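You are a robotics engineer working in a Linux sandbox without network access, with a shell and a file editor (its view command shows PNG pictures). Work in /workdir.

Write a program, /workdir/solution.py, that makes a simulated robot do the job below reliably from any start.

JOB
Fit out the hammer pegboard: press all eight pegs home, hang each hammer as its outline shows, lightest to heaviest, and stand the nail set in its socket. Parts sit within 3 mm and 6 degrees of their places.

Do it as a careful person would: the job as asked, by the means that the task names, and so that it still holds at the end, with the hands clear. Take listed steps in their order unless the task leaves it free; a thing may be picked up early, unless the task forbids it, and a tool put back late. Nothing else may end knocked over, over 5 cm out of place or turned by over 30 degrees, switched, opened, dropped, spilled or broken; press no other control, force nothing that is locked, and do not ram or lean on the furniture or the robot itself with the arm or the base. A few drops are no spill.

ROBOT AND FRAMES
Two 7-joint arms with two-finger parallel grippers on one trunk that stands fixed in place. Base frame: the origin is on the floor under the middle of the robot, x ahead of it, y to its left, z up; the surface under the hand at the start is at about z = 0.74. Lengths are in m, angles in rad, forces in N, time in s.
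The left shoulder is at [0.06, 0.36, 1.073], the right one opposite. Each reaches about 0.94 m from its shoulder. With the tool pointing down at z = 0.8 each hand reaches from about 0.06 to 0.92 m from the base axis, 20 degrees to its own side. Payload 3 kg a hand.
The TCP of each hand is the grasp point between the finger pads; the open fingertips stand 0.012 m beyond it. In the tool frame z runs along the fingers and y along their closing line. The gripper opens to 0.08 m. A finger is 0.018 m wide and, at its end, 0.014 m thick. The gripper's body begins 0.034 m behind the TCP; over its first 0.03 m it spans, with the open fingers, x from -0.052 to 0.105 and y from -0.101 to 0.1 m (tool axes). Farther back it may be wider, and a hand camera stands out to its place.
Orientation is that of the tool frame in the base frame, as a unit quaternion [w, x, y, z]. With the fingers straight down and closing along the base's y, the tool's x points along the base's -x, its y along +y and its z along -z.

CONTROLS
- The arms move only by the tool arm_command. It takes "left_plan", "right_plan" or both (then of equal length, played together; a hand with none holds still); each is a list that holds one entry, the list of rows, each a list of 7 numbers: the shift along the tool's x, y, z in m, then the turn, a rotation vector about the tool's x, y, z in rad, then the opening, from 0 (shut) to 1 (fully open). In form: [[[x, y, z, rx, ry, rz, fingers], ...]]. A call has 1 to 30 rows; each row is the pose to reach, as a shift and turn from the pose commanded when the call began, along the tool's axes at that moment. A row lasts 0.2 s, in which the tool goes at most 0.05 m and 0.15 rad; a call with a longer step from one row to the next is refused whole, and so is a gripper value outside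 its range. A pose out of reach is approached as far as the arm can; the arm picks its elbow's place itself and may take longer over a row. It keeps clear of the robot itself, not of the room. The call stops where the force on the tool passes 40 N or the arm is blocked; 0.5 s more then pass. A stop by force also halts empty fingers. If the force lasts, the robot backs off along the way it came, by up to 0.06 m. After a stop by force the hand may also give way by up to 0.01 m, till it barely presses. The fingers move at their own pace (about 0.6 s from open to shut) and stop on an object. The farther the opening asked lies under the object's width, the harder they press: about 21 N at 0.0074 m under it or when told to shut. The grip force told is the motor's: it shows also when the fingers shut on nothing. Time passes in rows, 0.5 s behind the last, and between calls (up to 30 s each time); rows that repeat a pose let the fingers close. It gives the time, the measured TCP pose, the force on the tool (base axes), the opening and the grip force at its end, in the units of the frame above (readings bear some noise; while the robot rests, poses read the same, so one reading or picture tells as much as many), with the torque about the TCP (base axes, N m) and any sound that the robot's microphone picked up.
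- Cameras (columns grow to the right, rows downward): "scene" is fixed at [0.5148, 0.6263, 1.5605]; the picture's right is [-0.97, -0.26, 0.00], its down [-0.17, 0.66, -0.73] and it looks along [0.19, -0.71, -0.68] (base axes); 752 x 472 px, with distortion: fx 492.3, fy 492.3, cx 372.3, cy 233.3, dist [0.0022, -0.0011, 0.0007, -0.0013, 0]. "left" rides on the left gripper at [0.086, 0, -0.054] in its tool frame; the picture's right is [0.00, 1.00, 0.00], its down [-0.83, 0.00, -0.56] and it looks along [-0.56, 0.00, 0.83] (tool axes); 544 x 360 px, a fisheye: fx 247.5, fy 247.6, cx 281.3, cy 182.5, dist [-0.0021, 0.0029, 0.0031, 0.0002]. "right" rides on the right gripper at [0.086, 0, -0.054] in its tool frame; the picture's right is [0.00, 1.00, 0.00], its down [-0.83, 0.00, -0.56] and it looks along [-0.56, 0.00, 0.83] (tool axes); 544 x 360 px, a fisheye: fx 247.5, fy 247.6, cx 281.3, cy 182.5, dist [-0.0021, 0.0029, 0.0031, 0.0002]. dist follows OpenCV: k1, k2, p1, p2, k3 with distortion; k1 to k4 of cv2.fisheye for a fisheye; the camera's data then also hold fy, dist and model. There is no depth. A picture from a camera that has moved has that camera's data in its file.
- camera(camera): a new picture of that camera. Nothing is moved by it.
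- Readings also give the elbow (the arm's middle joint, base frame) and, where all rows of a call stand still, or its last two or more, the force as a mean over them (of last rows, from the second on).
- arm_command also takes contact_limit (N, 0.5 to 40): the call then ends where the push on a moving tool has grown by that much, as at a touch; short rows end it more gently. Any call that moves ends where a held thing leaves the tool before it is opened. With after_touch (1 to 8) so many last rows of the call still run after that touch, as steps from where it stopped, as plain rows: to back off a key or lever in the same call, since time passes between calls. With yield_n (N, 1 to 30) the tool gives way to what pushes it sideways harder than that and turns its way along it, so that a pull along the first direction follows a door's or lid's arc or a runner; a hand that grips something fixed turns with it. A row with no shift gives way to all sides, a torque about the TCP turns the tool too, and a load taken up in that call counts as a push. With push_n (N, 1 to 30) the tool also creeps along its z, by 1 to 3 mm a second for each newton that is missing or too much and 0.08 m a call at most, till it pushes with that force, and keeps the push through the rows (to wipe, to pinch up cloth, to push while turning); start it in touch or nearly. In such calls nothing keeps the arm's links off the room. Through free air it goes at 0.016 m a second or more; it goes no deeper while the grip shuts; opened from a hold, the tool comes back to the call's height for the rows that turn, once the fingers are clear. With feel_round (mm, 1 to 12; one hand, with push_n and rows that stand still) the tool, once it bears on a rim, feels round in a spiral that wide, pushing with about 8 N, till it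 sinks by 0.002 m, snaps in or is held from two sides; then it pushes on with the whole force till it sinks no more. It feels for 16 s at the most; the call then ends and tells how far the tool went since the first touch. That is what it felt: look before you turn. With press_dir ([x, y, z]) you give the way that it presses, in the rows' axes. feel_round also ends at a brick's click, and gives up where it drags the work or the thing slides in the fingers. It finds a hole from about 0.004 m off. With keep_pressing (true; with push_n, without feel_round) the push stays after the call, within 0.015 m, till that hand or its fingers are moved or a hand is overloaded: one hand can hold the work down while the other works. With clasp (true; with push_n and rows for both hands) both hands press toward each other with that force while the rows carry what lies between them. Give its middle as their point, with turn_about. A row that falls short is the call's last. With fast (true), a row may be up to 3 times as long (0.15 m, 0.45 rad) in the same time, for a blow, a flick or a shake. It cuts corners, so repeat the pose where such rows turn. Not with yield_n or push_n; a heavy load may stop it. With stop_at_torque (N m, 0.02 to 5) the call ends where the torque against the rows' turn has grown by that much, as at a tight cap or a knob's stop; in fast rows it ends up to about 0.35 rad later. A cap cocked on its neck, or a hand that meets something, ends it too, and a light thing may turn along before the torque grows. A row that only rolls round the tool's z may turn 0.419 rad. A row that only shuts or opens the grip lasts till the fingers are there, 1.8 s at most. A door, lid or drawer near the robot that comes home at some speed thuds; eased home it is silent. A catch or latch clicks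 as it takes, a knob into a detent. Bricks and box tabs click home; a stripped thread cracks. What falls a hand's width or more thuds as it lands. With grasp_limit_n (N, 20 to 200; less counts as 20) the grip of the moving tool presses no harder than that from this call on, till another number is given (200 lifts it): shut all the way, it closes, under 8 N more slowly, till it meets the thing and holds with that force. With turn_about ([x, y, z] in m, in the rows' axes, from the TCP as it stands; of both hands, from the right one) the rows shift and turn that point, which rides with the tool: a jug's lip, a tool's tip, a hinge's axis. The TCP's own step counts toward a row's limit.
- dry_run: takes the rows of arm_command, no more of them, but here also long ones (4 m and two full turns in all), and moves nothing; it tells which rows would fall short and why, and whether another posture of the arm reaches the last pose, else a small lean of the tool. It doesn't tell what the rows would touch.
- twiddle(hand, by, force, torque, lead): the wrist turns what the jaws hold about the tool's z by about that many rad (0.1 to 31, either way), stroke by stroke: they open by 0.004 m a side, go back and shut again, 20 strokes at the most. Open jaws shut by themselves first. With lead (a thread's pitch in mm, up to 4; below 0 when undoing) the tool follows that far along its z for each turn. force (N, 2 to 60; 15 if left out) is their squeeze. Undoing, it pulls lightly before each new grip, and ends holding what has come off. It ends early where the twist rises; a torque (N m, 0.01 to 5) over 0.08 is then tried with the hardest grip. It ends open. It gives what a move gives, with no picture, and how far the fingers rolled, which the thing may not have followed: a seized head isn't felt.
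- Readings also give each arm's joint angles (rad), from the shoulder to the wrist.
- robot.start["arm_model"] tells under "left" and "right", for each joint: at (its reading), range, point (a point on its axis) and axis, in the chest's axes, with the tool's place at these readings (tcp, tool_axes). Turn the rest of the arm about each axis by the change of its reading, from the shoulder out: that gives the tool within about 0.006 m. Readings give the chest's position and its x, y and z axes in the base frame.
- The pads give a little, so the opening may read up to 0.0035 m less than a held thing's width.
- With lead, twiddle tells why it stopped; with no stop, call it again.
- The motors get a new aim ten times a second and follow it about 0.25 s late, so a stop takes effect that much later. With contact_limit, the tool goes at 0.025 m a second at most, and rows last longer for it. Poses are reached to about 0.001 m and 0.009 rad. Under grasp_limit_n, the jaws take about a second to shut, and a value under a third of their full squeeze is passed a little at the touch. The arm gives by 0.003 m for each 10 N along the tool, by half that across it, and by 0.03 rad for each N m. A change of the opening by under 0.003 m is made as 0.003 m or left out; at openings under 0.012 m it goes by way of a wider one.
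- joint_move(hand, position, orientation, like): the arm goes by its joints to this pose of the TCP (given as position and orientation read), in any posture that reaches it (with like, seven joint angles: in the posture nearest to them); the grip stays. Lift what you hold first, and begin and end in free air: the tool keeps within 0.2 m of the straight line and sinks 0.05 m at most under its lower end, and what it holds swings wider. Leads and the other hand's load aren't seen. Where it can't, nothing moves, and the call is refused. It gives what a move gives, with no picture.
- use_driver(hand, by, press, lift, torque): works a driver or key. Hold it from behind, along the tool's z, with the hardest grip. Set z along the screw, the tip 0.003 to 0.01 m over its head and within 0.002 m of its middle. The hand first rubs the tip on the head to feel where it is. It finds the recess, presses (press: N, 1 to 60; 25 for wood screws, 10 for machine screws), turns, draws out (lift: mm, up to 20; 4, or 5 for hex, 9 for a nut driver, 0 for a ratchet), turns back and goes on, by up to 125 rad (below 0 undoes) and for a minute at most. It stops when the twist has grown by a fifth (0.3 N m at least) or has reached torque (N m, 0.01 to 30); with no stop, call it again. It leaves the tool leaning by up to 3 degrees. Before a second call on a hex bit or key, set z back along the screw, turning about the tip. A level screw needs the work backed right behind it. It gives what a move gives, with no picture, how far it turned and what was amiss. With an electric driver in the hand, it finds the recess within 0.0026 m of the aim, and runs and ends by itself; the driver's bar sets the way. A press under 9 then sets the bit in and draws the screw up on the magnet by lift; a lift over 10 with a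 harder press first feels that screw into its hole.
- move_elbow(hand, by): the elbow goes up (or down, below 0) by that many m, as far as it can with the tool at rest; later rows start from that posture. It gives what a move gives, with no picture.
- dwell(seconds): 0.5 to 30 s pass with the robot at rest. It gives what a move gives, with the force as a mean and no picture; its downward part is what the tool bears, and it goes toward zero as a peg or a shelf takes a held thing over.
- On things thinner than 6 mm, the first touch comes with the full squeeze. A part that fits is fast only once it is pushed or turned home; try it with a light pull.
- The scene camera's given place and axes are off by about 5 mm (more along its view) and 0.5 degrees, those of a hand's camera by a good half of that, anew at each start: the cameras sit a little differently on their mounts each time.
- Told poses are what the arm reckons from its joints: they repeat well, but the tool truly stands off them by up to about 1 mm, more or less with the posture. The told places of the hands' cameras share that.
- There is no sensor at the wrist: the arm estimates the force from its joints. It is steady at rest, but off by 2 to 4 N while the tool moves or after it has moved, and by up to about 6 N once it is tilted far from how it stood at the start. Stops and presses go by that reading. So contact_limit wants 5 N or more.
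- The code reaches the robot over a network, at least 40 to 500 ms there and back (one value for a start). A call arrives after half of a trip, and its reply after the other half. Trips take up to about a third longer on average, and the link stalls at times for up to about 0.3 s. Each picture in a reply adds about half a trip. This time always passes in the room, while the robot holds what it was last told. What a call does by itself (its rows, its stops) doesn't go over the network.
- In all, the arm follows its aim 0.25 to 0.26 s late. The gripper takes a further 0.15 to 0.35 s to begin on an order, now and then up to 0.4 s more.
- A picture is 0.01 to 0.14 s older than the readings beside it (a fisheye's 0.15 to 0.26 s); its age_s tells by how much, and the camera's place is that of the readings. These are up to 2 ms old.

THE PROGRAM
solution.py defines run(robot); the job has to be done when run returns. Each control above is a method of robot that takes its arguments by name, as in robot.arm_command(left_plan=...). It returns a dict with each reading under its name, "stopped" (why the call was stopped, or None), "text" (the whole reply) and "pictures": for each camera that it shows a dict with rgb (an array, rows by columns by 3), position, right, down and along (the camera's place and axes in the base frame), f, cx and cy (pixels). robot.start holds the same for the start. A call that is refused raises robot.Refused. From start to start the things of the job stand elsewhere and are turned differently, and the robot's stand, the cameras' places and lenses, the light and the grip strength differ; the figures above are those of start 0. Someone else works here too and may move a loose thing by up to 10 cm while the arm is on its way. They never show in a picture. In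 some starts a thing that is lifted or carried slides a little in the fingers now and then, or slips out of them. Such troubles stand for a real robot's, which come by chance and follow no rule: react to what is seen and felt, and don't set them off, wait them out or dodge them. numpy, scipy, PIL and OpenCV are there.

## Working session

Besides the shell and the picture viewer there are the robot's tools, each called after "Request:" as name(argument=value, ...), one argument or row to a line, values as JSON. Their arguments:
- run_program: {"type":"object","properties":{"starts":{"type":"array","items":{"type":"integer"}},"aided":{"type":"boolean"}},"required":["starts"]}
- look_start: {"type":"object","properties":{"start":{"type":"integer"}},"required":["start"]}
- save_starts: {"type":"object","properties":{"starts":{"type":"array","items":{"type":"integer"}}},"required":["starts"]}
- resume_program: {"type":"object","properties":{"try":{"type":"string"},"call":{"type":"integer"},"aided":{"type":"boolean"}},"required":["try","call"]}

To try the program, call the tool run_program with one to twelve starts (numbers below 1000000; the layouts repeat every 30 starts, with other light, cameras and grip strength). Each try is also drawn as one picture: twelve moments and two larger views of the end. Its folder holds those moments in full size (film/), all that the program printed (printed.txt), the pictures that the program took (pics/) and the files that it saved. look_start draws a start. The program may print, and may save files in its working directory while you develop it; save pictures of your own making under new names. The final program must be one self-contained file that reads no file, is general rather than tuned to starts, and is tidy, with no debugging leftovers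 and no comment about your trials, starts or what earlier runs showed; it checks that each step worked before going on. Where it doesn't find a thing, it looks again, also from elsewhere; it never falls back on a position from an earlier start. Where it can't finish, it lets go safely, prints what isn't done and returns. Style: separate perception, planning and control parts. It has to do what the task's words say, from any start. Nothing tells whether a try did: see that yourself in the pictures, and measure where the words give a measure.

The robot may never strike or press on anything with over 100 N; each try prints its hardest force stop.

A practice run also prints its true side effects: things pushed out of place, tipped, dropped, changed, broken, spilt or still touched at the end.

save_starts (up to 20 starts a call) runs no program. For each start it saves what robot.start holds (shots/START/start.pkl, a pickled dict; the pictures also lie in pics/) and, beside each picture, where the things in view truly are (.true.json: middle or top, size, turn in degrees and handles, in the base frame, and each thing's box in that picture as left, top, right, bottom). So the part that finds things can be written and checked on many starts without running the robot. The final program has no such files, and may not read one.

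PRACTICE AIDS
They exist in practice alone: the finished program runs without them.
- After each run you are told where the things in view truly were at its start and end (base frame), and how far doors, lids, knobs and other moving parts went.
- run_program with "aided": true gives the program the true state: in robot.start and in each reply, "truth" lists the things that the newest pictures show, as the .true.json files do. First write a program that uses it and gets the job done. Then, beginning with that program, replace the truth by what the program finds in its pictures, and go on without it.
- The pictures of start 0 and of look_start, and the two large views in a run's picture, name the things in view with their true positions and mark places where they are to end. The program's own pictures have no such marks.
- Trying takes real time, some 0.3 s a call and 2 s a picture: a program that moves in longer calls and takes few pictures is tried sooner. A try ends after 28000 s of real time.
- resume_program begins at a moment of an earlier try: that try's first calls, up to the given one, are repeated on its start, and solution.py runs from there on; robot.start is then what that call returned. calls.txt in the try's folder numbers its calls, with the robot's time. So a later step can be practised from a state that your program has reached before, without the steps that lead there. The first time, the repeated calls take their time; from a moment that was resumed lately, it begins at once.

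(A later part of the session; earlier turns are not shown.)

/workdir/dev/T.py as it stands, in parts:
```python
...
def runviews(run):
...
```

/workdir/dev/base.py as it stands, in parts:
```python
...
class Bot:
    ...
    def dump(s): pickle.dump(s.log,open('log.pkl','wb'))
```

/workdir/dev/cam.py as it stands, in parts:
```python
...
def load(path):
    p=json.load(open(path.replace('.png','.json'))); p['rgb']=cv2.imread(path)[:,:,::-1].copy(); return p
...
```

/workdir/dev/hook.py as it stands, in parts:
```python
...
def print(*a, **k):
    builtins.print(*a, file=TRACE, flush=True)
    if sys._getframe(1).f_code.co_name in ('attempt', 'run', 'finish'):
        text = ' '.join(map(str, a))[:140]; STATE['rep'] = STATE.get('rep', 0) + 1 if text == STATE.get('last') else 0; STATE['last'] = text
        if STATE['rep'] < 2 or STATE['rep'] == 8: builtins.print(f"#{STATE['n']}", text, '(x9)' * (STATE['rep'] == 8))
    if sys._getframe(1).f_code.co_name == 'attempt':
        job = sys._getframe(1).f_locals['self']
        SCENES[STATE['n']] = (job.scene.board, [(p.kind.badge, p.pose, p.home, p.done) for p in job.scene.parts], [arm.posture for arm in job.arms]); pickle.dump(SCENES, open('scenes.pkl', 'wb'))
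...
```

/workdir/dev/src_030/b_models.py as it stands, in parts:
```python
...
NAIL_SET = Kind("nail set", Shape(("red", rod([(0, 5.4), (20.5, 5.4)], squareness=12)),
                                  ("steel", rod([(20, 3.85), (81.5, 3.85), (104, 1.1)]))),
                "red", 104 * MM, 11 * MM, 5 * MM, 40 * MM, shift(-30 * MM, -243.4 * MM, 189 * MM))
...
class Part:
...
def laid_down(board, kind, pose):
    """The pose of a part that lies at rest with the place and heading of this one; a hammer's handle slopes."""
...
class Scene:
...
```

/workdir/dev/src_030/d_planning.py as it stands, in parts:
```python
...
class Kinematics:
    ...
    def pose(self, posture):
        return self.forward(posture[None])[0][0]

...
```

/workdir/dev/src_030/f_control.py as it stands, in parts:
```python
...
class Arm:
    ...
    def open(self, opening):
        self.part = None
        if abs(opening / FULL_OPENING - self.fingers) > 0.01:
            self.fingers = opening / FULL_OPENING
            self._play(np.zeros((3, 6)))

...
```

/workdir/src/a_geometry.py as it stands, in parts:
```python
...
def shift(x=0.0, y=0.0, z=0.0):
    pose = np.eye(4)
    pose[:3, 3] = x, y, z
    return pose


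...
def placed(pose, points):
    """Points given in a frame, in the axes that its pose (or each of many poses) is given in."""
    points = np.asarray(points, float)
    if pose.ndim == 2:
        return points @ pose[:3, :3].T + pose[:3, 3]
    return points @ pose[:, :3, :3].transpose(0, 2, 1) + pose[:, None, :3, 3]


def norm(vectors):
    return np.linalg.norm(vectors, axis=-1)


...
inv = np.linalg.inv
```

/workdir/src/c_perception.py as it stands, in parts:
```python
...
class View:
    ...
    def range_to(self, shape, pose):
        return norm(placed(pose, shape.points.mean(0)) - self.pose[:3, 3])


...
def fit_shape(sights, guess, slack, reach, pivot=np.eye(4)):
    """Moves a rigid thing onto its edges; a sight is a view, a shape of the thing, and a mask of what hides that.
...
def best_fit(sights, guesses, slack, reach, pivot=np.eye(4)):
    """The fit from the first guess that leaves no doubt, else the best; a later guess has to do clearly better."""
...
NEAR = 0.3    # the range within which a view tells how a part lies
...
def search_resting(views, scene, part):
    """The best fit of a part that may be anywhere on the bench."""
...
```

View /workdir/view/a.png

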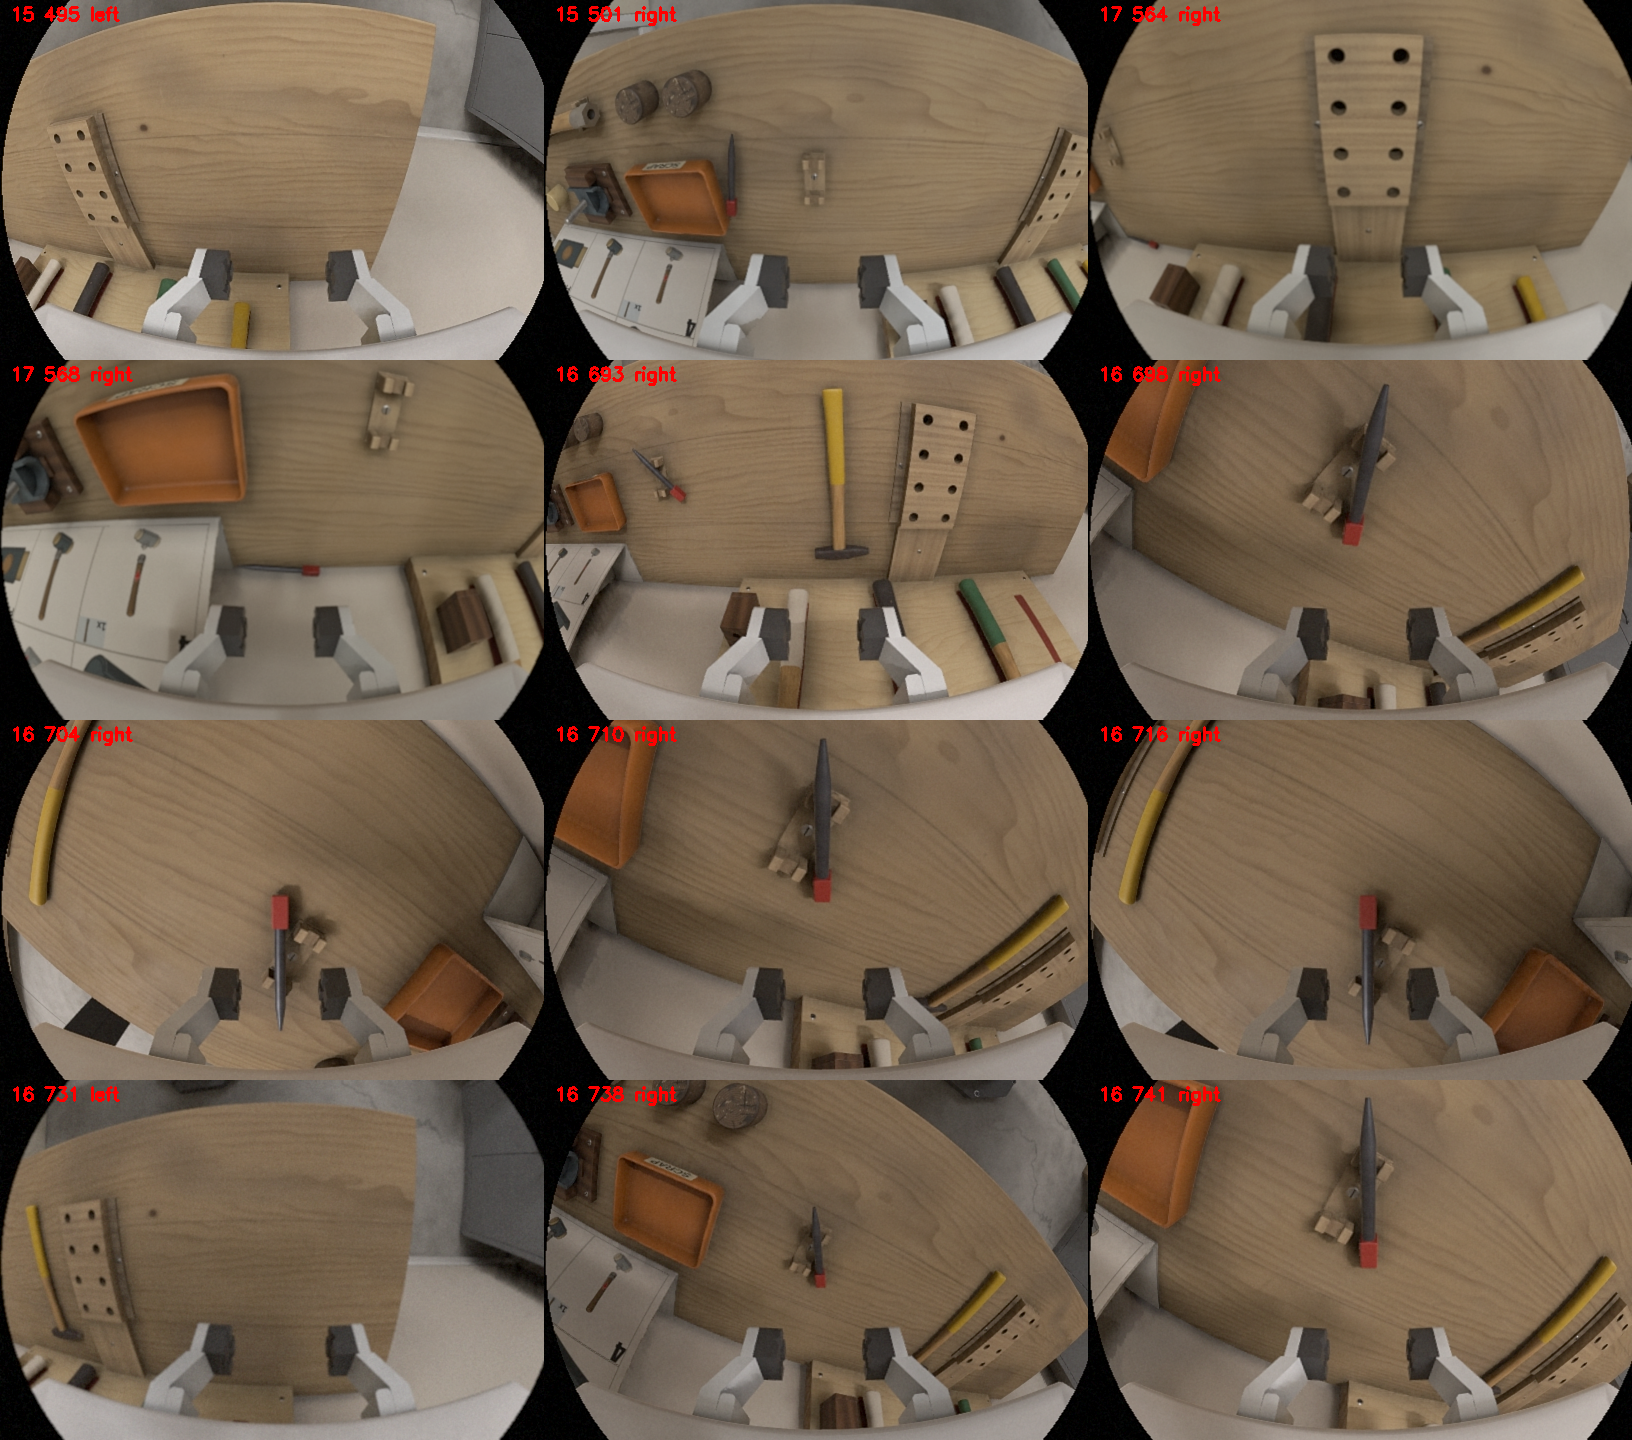

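```bash
cd /workdir; export OMP_NUM_THREADS=1; cat > dev/c8.py <<'EOF'
exec(open('/workdir/dev/T.py').read())
import re,os
k=NAIL_SET; mid=shift(z=-0.052)
def collect(run):
    S,L,V=runviews(run); pegs=np.array([t['centre'] for t in S['truth'] if 'peg' in t['name'] and 'board' not in t['name']])
    b=shift(pegs[:,0].min()+0.248,(pegs[:,1].min()+pegs[:,1].max())/2,0.74); out=[]; seen={}
    for n,v in V.items():
        t=[t for t in v.truth or [] if 'nail set' in t['name']]
        if n<330 or not t or t[0]['centre'][2]>0.775 or abs(t[0]['tilt']-90)>35 or norm(t[0]['centre']-v.pose[:3,3])>NEAR: continue
        key=tuple(t[0]['centre']); seen[key]=seen.get(key,0)+1
        if seen[key]>4: continue
        part=Part(k); sc=Scene(b,[part]); f=search_resting([v],sc,part)
        if f.pose is None or f.visible<0.6 or norm(placed(f.pose,(0,0,-0.052))-t[0]['centre'])>0.025: continue
        s=[(v,k.shape,v.fingers)]; reach=np.clip(2.2/v.range_to(k.shape,f.pose),4,12)
        flat=fit_shape(s,laid_down(b,k,f.pose),[0,0.01,0.01,0.06,0,0],reach,mid)
        pr=best_fit(s,[flat.pose],[0.015,0.01,0.01,0.06,0.25,0.3],reach,mid)
        out.append((run,n,v,b,t[0],flat,pr))
    return out
if __name__=='__main__':
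    from multiprocessing import Pool
    runs=[os.path.basename(r) for p in ('031','032') for r in sorted(glob.glob(f'/workdir/runs/{p}_*'))]
    with Pool(2) as P: R=sum(P.map(collect,runs,1),[])
    pickle.dump(R,open('/tmp/nail2.pkl','wb')); print(len(R))
EOF
time python3 dev/c8.py
cat > dev/c9.py <<'EOF'
exec(open('/workdir/dev/T.py').read())
R=pickle.load(open('/tmp/nail2.pkl','rb')); k=NAIL_SET; A=[]
for run,n,v,b,t,flat,pr in R:
    tilt=90-t['tilt']; c=np.array(t['centre']); pt=np.degrees(np.arcsin(pr.pose[2,2]))
    e=lambda f:(placed(f.pose,(0,0,-0.052))-c)[2]*1000
    low=placed(inv(b)@pr.pose,k.skin)[:,2].min()*1000
    if abs(tilt)>2 or abs(e(flat))>2.5: print(run[:3],run[9:],n,f'R{v.range_to(k.shape,pr.pose):.2f} true t{tilt} z{(c[2]-0.74)*1000:.0f} | flat {flat.support:.2f} dz{e(flat):.0f} | pr {pr.support:.2f} t{pt:.0f} dz{e(pr):.1f} low{low:.1f}')
    else: A.append((flat.support,pr.support-flat.support,pt,e(pr)))
A=np.array(A); print(len(A),'flat cases'); print(np.quantile(A,[0,.02,.1,.5,.9,.98,1],axis=0).round(2)); print(A[(A[:,1]>0.06)|(abs(A[:,2])>6)].round(2))
EOF
python3 dev/c9.py
```

```text
201
031 26 496 R0.25 true t-5 z18 | flat 0.81 dz-2 | pr 0.97 t-7 dz-1.4 low3.8
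031 26 500 R0.13 true t-5 z18 | flat 0.68 dz-2 | pr 0.91 t-6 dz-0.0 low5.5
031 29 444 R0.13 true t0 z20 | flat 0.76 dz-4 | pr 0.97 t-1 dz-0.7 low11.7
031 29 684 R0.17 true t4 z6 | flat 0.92 dz-1 | pr 0.97 t6 dz-4.7 low-5.6
031 29 687 R0.17 true t4 z6 | flat 0.84 dz10 | pr 0.95 t3 dz-0.8 low-0.3
031 29 706 R0.25 true t4 z6 | flat 0.94 dz-1 | pr 0.91 t-1 dz7.2 low7.2
031 29 711 R0.16 true t4 z6 | flat 0.85 dz-1 | pr 0.89 t4 dz-2.5 low-2.4
032 14 594 R0.16 true t-5 z18 | flat 0.77 dz-2 | pr 0.93 t0 dz4.4 low15.9
032 16 454 R0.26 true t-11 z15 | flat 0.86 dz-10 | pr 0.94 t-10 dz-5.6 low-4.8
032 16 459 R0.13 true t-11 z15 | flat 0.88 dz-10 | pr 0.99 t-11 dz-2.7 low-2.5
032 16 462 R0.14 true t-11 z15 | flat 0.97 dz-10 | pr 0.98 t-11 dz-2.4 low-2.2
032 16 465 R0.13 true t-11 z15 | flat 0.90 dz-10 | pr 0.99 t-10 dz-2.5 low-2.2
032 16 698 R0.13 true t-12 z16 | flat 0.75 dz0 | pr 0.97 t-11 dz-2.8 low-2.1
032 16 704 R0.19 true t-12 z16 | flat 0.92 dz-11 | pr 0.91 t-5 dz-12.6 low-6.3
032 16 710 R0.13 true t-12 z16 | flat 0.89 dz-11 | pr 0.93 t-10 dz-3.4 low-1.9
032 16 716 R0.18 true t-12 z16 | flat 0.85 dz-11 | pr 0.87 t0 dz-10.7 low-0.0
032 17 539 R0.25 true t14 z14 | flat 0.89 dz2 | pr 0.91 t1 dz10.2 low19.1
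032 17 544 R0.13 true t14 z14 | flat 0.83 dz2 | pr 0.90 t9 dz1.5 low5.9
032 17 547 R0.13 true t14 z14 | flat 0.80 dz2 | pr 0.80 t-4 dz5.6 low10.7
032 18 444 R0.12 true t0 z20 | flat 0.86 dz-4 | pr 0.96 t-1 dz-0.5 low12.5
032 18 536 R0.21 true t-13 z17 | flat 0.83 dz-12 | pr 0.93 t-16 dz-7.5 low-11.3
032 18 541 R0.18 true t-13 z17 | flat 0.66 dz-1 | pr 0.67 t8 dz1.6 low10.6
032 18 546 R0.23 true t-13 z17 | flat 0.60 dz-1 | pr 0.59 t-0 dz4.1 low15.3
032 18 552 R0.16 true t-13 z17 | flat 0.91 dz-1 | pr 0.98 t-8 dz1.9 low6.1
032 18 624 R0.12 true t0 z20 | flat 0.80 dz-4 | pr 0.99 t-0 dz-0.5 low12.5
032 19 597 R0.13 true t-10 z17 | flat 0.81 dz-12 | pr 0.89 t-11 dz-0.8 low0.9
032 19 600 R0.13 true t-10 z17 | flat 0.71 dz-12 | pr 0.97 t-11 dz-1.5 low-0.9
032 19 603 R0.13 true t-10 z17 | flat 0.70 dz-12 | pr 0.95 t-11 dz0.2 low0.5
173 flat cases
[[  0.42  -0.27 -25.19 -21.24]
 [  0.59  -0.2  -16.98  -7.7 ]
 [  0.8   -0.01  -5.37  -3.13]
 [  0.94   0.01  -0.75   0.7 ]
 [  0.99   0.09   3.21   6.7 ]
 [  1.     0.2    6.86  24.35]
 [  1.     0.27  12.27  32.37]]
[[  0.91   0.07  -3.44   1.55]
 [  0.91  -0.19 -16.68  22.99]
 [  0.42   0.27 -15.35  21.32]
 [  0.87   0.11  -0.35  -5.98]
 [  0.64  -0.24  -6.02  13.96]
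 [  0.92  -0.27 -20.34  30.26]
 [  0.81   0.09  -0.75   0.12]
 [  0.92  -0.27 -16.55  25.42]
 [  0.5    0.2  -25.19  32.37]
 [  0.58   0.12  12.27 -19.23]
 [  0.95   0.01  -6.09  10.36]
 [  0.95  -0.14 -20.74  28.98]
 [  0.67   0.05   6.15   3.03]
 [  0.67   0.21  -1.29   0.06]
 [  0.65   0.2   -3.04   1.38]
 [  0.62   0.19  -3.31   1.72]
 [  0.97   0.02  -6.07   6.25]
 [  0.76   0.21   2.84   1.02]
 [  0.71   0.2   -3.53   2.21]
 [  0.59   0.19  10.91 -21.24]
 [  0.87   0.09   3.84  -2.01]
 [  0.83   0.08  -3.92   2.41]
 [  0.71   0.09   3.85   1.04]
 [  0.9    0.06  -2.01  -0.29]
 [  0.91  -0.21 -17.21  20.26]
 [  0.9    0.07   3.4   -7.29]
 [  0.91   0.08   2.45  -4.54]
 [  0.8   -0.07   7.41  -3.64]
 [  0.86   0.13   1.91  -1.71]
 [  0.62   0.15  -3.86   8.55]
 [  0.54   0.16  -8.96  14.24]
 [  0.84   0.11  -9.4    6.72]
 [  0.91   0.03  -9.75   5.28]
 [  0.84   0.13  -8.66   6.18]
 [  0.92   0.02 -11.18   6.89]
 [  0.84   0.09   9.05 -13.31]]
real	3m59.859s
user	5m0.249s
sys	1m31.209s
```

```bash
cd /workdir && wc -l src/*.py && cat src/a_geometry.py src/b_models.py
```

```text
   79 src/a_geometry.py
  247 src/b_models.py
  413 src/c_perception.py
  283 src/d_planning.py
  304 src/e_passages.py
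  154 src/f_control.py
  437 src/g_job.py
 1917 total
"""Fits out the hammer pegboard: presses the pegs home, hangs the hammers and stands the nail set.

The file has six parts: geometry, models, perception, planning, control and the job.
A pose is a 4 x 4 matrix. Tables of shapes are in mm, all else is in m, rad and N.
"""
from dataclasses import dataclass, replace
from functools import cache
from heapq import merge
from itertools import cycle, product, repeat

import cv2
import numpy as np
from scipy.spatial.transform import Rotation

MM = 0.001


class Setback(Exception):
    """A step did not work; the job may look again and retry."""


class Slip(Setback):
    """A part has left the fingers."""


# ======================================================================================
# Geometry
# ======================================================================================

def shift(x=0.0, y=0.0, z=0.0):
    pose = np.eye(4)
    pose[:3, 3] = x, y, z
    return pose


def turn(x=0.0, y=0.0, z=0.0):
    pose = np.eye(4)
    pose[:3, :3] = cv2.Rodrigues(np.array([x, y, z], float))[0]
    return pose


def step(six):
    """The pose made of a shift and a rotation vector."""
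    return shift(*six[:3]) @ turn(*six[3:])


def step_between(start, end):
    """The shift and rotation vector that lead from one pose to another, in the axes of the first."""
    change = inv(start) @ end
    return np.r_[change[:3, 3], Rotation.from_matrix(change[:3, :3]).as_rotvec()]


def line(start, end, count):
    """Evenly spaced poses after start, up to end."""
    whole = step_between(start, end)
    return [start @ step(whole * (k + 1) / count) for k in range(count)]


def placed(pose, points):
    """Points given in a frame, in the axes that its pose (or each of many poses) is given in."""
    points = np.asarray(points, float)
    if pose.ndim == 2:
        return points @ pose[:3, :3].T + pose[:3, 3]
    return points @ pose[:, :3, :3].transpose(0, 2, 1) + pose[:, None, :3, 3]


def norm(vectors):
    return np.linalg.norm(vectors, axis=-1)


def distance(pose, other):
    return norm(pose[:3, 3] - other[:3, 3])


def is_upright(pose):
    return pose[2, 2] > 0.9


inv = np.linalg.inv


# ======================================================================================
# Models
#
# The board's frame stands on the table under the board's face, in line with the middle
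# of the peg rack: x into the board, y to the left, z up. A part's frame is at its top
# (head, knob or cap) with z pointing out of that top; a hanging hammer has the board's axes.
# ======================================================================================

class Shape:
    """A union of convex pieces, each spanning two neighbouring rings of a painted section."""

    def __init__(self, *sections):
        self.sections = sections
        self.pieces = [np.vstack(rings[k:k + 2]) for _, rings in sections for k in range(len(rings) - 1)]
        self.paints = [paint for paint, rings in sections for _ in range(len(rings) - 1)]
        self.points = np.vstack(self.pieces)


def oval(squareness):
    """A unit ring: a circle at squareness 2, more and more a square above that."""
    angle = np.linspace(0, 2 * np.pi, 16, endpoint=False)
    circle = np.c_[np.cos(angle), np.sin(angle)]
    return np.sign(circle) * np.abs(circle) ** (2 / squareness)


def rod(stations, flatten=1.0, squareness=2):
    """Rings along -z from (distance from the top, radius)."""
    ring = oval(squareness)
    return np.array([np.c_[ring * [flatten * radius, radius], np.full(len(ring), -depth)]
                     for depth, radius in stations]) * MM


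def bar(stations, squareness):
    """Rings along y from (y, top, bottom, half thickness)."""
    across, up = oval(squareness).T
    return np.array([np.c_[across * half, np.full(len(up), y), (up * (bottom - top) - top - bottom) / 2]
                     for y, top, bottom, half in stations]) * MM


def block(*stations):
    """Oblong rings along z from (z, x from, x to, y from, y to)."""
    return np.array([[(x0, y0, z), (x1, y0, z), (x1, y1, z), (x0, y1, z)] for z, x0, x1, y0, y1 in stations]) * MM


def skin(rings, spacing):
    """Points over the sides of a section, about a spacing apart."""
    patches = []
    for near, far in zip(rings, rings[1:]):
        for ring in np.linspace(near, far, 2 + int(norm(far - near).max() / spacing)):
            patches += [np.linspace(a, b, 1 + int(norm(b - a) / spacing), endpoint=False)
                        for a, b in zip(ring, np.roll(ring, 1, axis=0))]
    points = np.vstack(patches)
    return points[np.unique(np.round(points / (spacing / 2)), axis=0, return_index=True)[1]]


@dataclass(eq=False)
class Kind:
    """What is known of a part before it is seen."""
    name: str
    shape: Shape
    badge: str            # the paint that gives it away
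    length: float
    width: float          # where it is gripped
    rest_height: float    # of its axis, lying on a top
    balance: float        # distance of the centre of mass from the top
    home: np.ndarray = None    # in the board's frame

    def __post_init__(self):
        self.skin = np.vstack([skin(rings, 6 * MM) for _, rings in self.shape.sections])

    def span(self, grasp):
        """How far apart the pads are when they hold it, from the sides or end to end."""
        return self.length if abs(grasp[2, 1]) > 0.9 else self.width


def hammer_kind(name, colour, y, balance, head, handle):
    shape = Shape(*[("steel", rings) for rings in head], ("ash", handle[:4]), (colour, handle[3:]))
    half, _, _ = shape.points.max(0)
    return Kind(name, shape, colour, -handle[-1, 0, 2], 2 * handle[2, :, 1].max(), half, balance * MM,
                shift(-COLLAR - half - 2 * MM, y * MM, 290 * MM))


COLLAR = 3 * MM
HAMMERS = [
    hammer_kind("4 oz tack hammer", "yellow", 199.3, 59, [
        bar([(42.6, 6.2, 11.8, 2.8), (41.2, 4.4, 13.3, 4), (24.3, 2, 16.8, 6.1), (10.3, 0.5, 18.4, 9),
             (-2.1, 0, 18.2, 9.1), (-13.6, 0.1, 17.6, 8.6), (-34.3, 1.8, 15.5, 6.6), (-35, 3.3, 14.3, 5.7)], 4.1)],
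        rod([(15, 8.7), (45, 7.8), (73, 7.1), (112.2, 8.9), (175, 9.2), (222, 10.2), (225, 8.8)], 0.8, 2.6)),
    hammer_kind("8 oz curved claw hammer", "green", 86.3, 72, [
        bar([(48.2, 4.9, 21.1, 8.9), (46.6, 0.9, 24, 11.6), (36, 0.7, 23.8, 11.6), (31.1, 3.4, 20.1, 8.5),
             (25.1, 4.1, 18.5, 7.6), (10, 3.5, 20.6, 9.4)], 2),
        rod([(0, 9.5), (1.8, 12.6), (35.9, 13.7), (36.5, 12.1)], 0.73, 3.8),
        bar([(-3.4, -0.2, 20, 9.5), (-9.3, 0.5, 20.3, 9.2), (-18, 3.5, 20.4, 9.8), (-25.4, 8, 23.8, 10.5),
             (-33.2, 15.5, 30.7, 10.6), (-41, 28.4, 40.1, 10.7), (-47.3, 45.6, 49.1, 10.8)], 5.8)],
        rod([(35, 11.3), (57, 10.3), (79, 9.4), (125, 11.6), (200, 12.2), (245.7, 13.9), (250, 12.5)], 0.74, 2.9)),
    hammer_kind("12 oz straight claw hammer", "black", -53.7, 63, [
        bar([(60.3, 4.6, 24, 10.1), (58.8, 1.1, 27.4, 13.2), (36.7, 0.7, 27.4, 13.2), (31.4, 4, 25, 10.3),
             (24.6, 6.1, 23.7, 9), (11.1, 2.2, 26.6, 11.9)], 2.1),
        rod([(0.2, 10.9), (0.6, 12.7), (37.7, 15.3), (38.2, 13.3)], 0.7, 4.5),
        bar([(-3.5, 0, 17.8, 10.8), (-13.7, 0.6, 18.3, 10.2), (-26.5, 4.1, 17.6, 11.1), (-38.7, 8.6, 19.4, 11),
             (-51.7, 15.9, 22.9, 11.1), (-63.2, 24.7, 26.1, 11)], 5.9)],
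        rod([(36, 11.9), (60, 10.5), (85, 9.7), (128.6, 12), (208, 12.7), (253.8, 14.3), (258, 12.9)], 0.77, 2.8)),
    hammer_kind("16 oz cross peen hammer", "white", -177.6, 53, [
        bar([(33, 6.7, 28.8, 11.6), (30.9, 3.3, 32.7, 14), (22.9, 1.3, 34, 14.9), (3.2, 0, 34, 16.1),
             (-15.2, 0.3, 34.3, 16), (-25.6, 5.9, 33.8, 14.7), (-34, 12.9, 31.8, 13.7), (-37, 16.6, 28.6, 11.7)], 3.4)],
        rod([(30, 11.5), (52, 10.4), (74, 9.3), (120.8, 11.7), (192, 12.4), (236.1, 13.9), (240, 11.9)], 0.78, 2.6)),
]
PEG = Kind("peg", Shape(("walnut", rod([(0, 6), (3, 8.9), (10.6, 8.9)])), ("walnut", rod([(9, 4.8), (56, 4.8)])),
                        ("walnut", rod([(55, 8.9), (58, 8.9)])), ("walnut", rod([(57, 5.7), (71, 5.7), (72, 4.8)]))),
           "walnut", 72 * MM, 10 * MM, 9 * MM, 32 * MM)
SEATED_PEG = Shape(*PEG.shape.sections[:3])
PEG_STANDS_OUT = 58 * MM
NAIL_SET = Kind("nail set", Shape(("red", rod([(0, 5.4), (20.5, 5.4)], squareness=12)),
                                  ("steel", rod([(20, 3.85), (81.5, 3.85), (104, 1.1)]))),
                "red", 104 * MM, 11 * MM, 5 * MM, 40 * MM, shift(-30 * MM, -243.4 * MM, 189 * MM))

SHOWN_AT_HOME = {PEG: SEATED_PEG, NAIL_SET: Shape(NAIL_SET.shape.sections[0], ("steel", rod([(20, 3.85), (53, 3.85)])))}

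# Each paint as the logarithm of its colour over the table's: brightness, red-green, yellow-blue.
TINTS = {"yellow": (0.04, 0.04, 0.86), "green": (-0.27, -0.57, -0.26), "black": (-0.62, -0.12, -0.3),
         "white": (0.58, -0.12, -0.26), "ash": (0.09, 0.08, 0.19), "steel": (-0.5, -0.05, -0.19),
         "red": (-0.31, 0.67, 0.25), "walnut": (-0.55, 0.16, 0.08)}

HOLES = np.array([(0, 220.9, 267.9), (0, 178.8, 268), (0, 110.6, 266.2), (0, 63.6, 261.8), (0, -28.6, 260.9),
                  (0, -77.7, 267.3), (0, -154.1, 251.6), (0, -200.2, 251.5)]) * MM
PEG_HOMES = [shift(*hole) @ turn(y=-np.pi / 2) @ shift(z=PEG_STANDS_OUT) for hole in HOLES]
RACK_PLACES = [shift((-248 + 42 * row) * MM, side * MM, 78 * MM) for side in (24, -24) for row in range(4)]
SPINS = np.array([turn(z=angle) for angle in np.radians(np.arange(0, 360, 45))])
LEANS_IN_RACK = [np.eye(4), *shift(z=-60 * MM) @ SPINS @ turn(x=0.25) @ shift(z=63 * MM)]
LEANS_IN_HOLE = shift(z=-PEG_STANDS_OUT) @ SPINS @ turn(x=0.06) @ inv(SPINS) @ shift(z=PEG_STANDS_OUT)
SOCKET = block((77.6, -44.8, 0, -261, -227.5), (135, -44.8, 0, -261, -227.5))
SOCKET_TOP = SOCKET[..., 2].max()

# What shows on the board's face: the painted outlines, the holes and the socket.
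BOARD = Shape(*[("outline", placed(kind.home, rings) * [0, 1, 1])
                for kind in HAMMERS for _, rings in kind.shape.sections],
              *[("hole", hole + rod([(0, 5.9)] * 2)[..., ::-1]) for hole in HOLES], ("socket", SOCKET))
OUTLINES_MIDDLE = (0, 0, 0.2)

TABLE_HEIGHT = 0.74
FURNITURE = {
    "table": block((-60, -355, 22, -1100, 395), (0, -355, 22, -1100, 395)),
    "socket": SOCKET,
    "rack": block((0, -266, -104, -40, 40), (20, -266, -104, -40, 40)),
    "rack's tie": block((0, -104, 0, -40, 40), (12, -104, 0, -40, 40)),
    "rack's foot": block((0, -266, -104, -55, 55), (4, -266, -104, -55, 55)),
    "wall": block((-700, 20, 200, -1500, 1500), (1200, 20, 200, -1500, 1500)),
    "board": block((0, 0, 22, -277, 265), (345, 0, 22, -277, 265)),
    "cradle": block((0, -214, -157, -381, -358), (18, -214, -157, -381, -358)),
    "other work": block((0, -310, 0, -1100, -470), (35, -310, 0, -1100, -470)),
    "other tools": block((0, -330, 0, -1100, -640), (150, -330, 0, -1100, -640)),
    "poster": block((0, -80, 22, -1100, -495), (330, -80, 22, -1100, -495)),
}
# The heights at which things lie on the furniture.
TOPS = {"table": 0.0, "rack": 20 * MM, "rack's tie": 12 * MM, "rack's foot": 4 * MM, "cradle": 11 * MM}
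ROBOT_STAND = block((0, -400, 200, -550, 550), (750, -400, 200, -550, 550))
ARM_BASE = block((-340, -90, 90, -90, 90), (90, -90, 90, -90, 90))

# The dark finger pads of the open hand as its camera sees them, in the tool's frame.
PAD_RIM = np.array([(8, 49.9, 10.7), (8, 38.6, 10.5), (-1, 38, 9.4), (-6, 39.1, 8.1), (-10, 40.6, -4.2),
                    (-10, 49.3, -4.1), (8, 49.6, -4.6)]) * MM
PADS = Shape(*[("pad", [PAD_RIM * [1, side, 1]] * 2) for side in (1, -1)])

CAMERA_PLACE, CAMERA_ALONG = np.array([(0.086, 0, -0.054), (-0.56, 0, 0.83)])
FULL_OPENING = 0.08
PALM_DEPTH = 34 * MM
FINGER = block((12, -9, 9, 0, 13), (-5, -9, 9, 0, 15), (-22, -10.5, 10.5, 0, 26), (-34, -10.5, 10.5, 0, 26))
HAND_BODY = [block((-34, 0, 0, -80, 80), (-34, -21, 21, -101, 101), (-60, -26, 26, -103, 103),
                   (-100, -32, 32, -95, 95), (-135, -42, 42, -90, 90)),
             block((-47, -52, -22, -32, 32), (-85, -52, -22, -32, 32)),
             block((-47, 88, 100, -18, 18), (-68, 72, 114, -18, 18), (-90, 30, 100, -18, 18))]
PALM_EDGE = Shape(*[("hand", block((-34, -21, 21, y, y + 26), (-50, -24, 24, y, y + 26)))
                    for y in range(-104, 104, 26)])


def fingers(points, opening):
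    """Points of one finger, for both fingers at an opening."""
    return [(points + [0, opening / 2, 0]) * [1, side, 1] for side in (1, -1)]


FINGER_SKIN = skin(FINGER, 6 * MM)
BODY_SKIN = np.vstack([skin(rings, 11 * MM) for rings in HAND_BODY])


def hand_points(opening):
    return np.vstack([BODY_SKIN] + fingers(FINGER_SKIN, opening))


@dataclass(eq=False)
class Part:
    kind: Kind
    pose: np.ndarray = None    # in the base frame; None while it is held or lost
    home: np.ndarray = None    # in the board's frame, once it has been put there
    done: bool = False         # seen to sit there as it should
    placings: int = 0          # how often it has been put there

    @property
    def shape(self):
        """As much of it as shows."""
        return self.kind.shape if self.home is None else SHOWN_AT_HOME.get(self.kind, self.kind.shape)

    def touches(self, other):
        """Whether there is no room for a finger between the two."""
        spots, others = (placed(part.pose, part.kind.skin[::4]) for part in (self, other))
        return norm(spots[:, None] - others).min() < 0.02

    def lose(self):
        self.pose, self.home, self.done = None, None, False


LYING = turn(y=np.pi / 2)


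def top_under(points):
    """The heights of what things lie on at these points of the board's frame."""
    heights = np.zeros(np.shape(points)[:-1])
    for name, height in TOPS.items():
        corners = FURNITURE[name][0, :, :2]
        over = (points[..., :2] > corners.min(0)) & (points[..., :2] < corners.max(0))
        heights = np.maximum(heights, height * over.all(-1))
    return heights


def laid_down(board, kind, pose):
    """The pose of a part that lies at rest with the place and heading of this one; a hammer's handle slopes."""
    bearing = shift(z=-0.015 if kind in HAMMERS else -kind.balance)
    local = inv(board) @ pose @ bearing
    level = shift(*local[:2, 3], top_under(local[:3, 3]) + kind.rest_height) @ turn(z=np.arctan2(*local[1::-1, 2]))
    handle = placed(inv(bearing), kind.skin[kind.skin[:, 2] < -0.05])
    spots = placed(level @ LYING, handle)
    slope = ((spots[:, 2] - top_under(spots)) / -handle[:, 2]).min() if kind in HAMMERS else 0
    return board @ level @ LYING @ turn(y=-max(slope, -0.15)) @ inv(bearing)


@dataclass
class Scene:
    board: np.ndarray
    parts: list

    def standing(self, without=()):
        return [part for part in self.parts if part.pose is not None and part not in without]

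    def free_rack_places(self):
        places = [self.board @ place for place in RACK_PLACES]
        return [place for place in places if all(distance(place, part.pose) > 0.021 for part in self.standing())]
```

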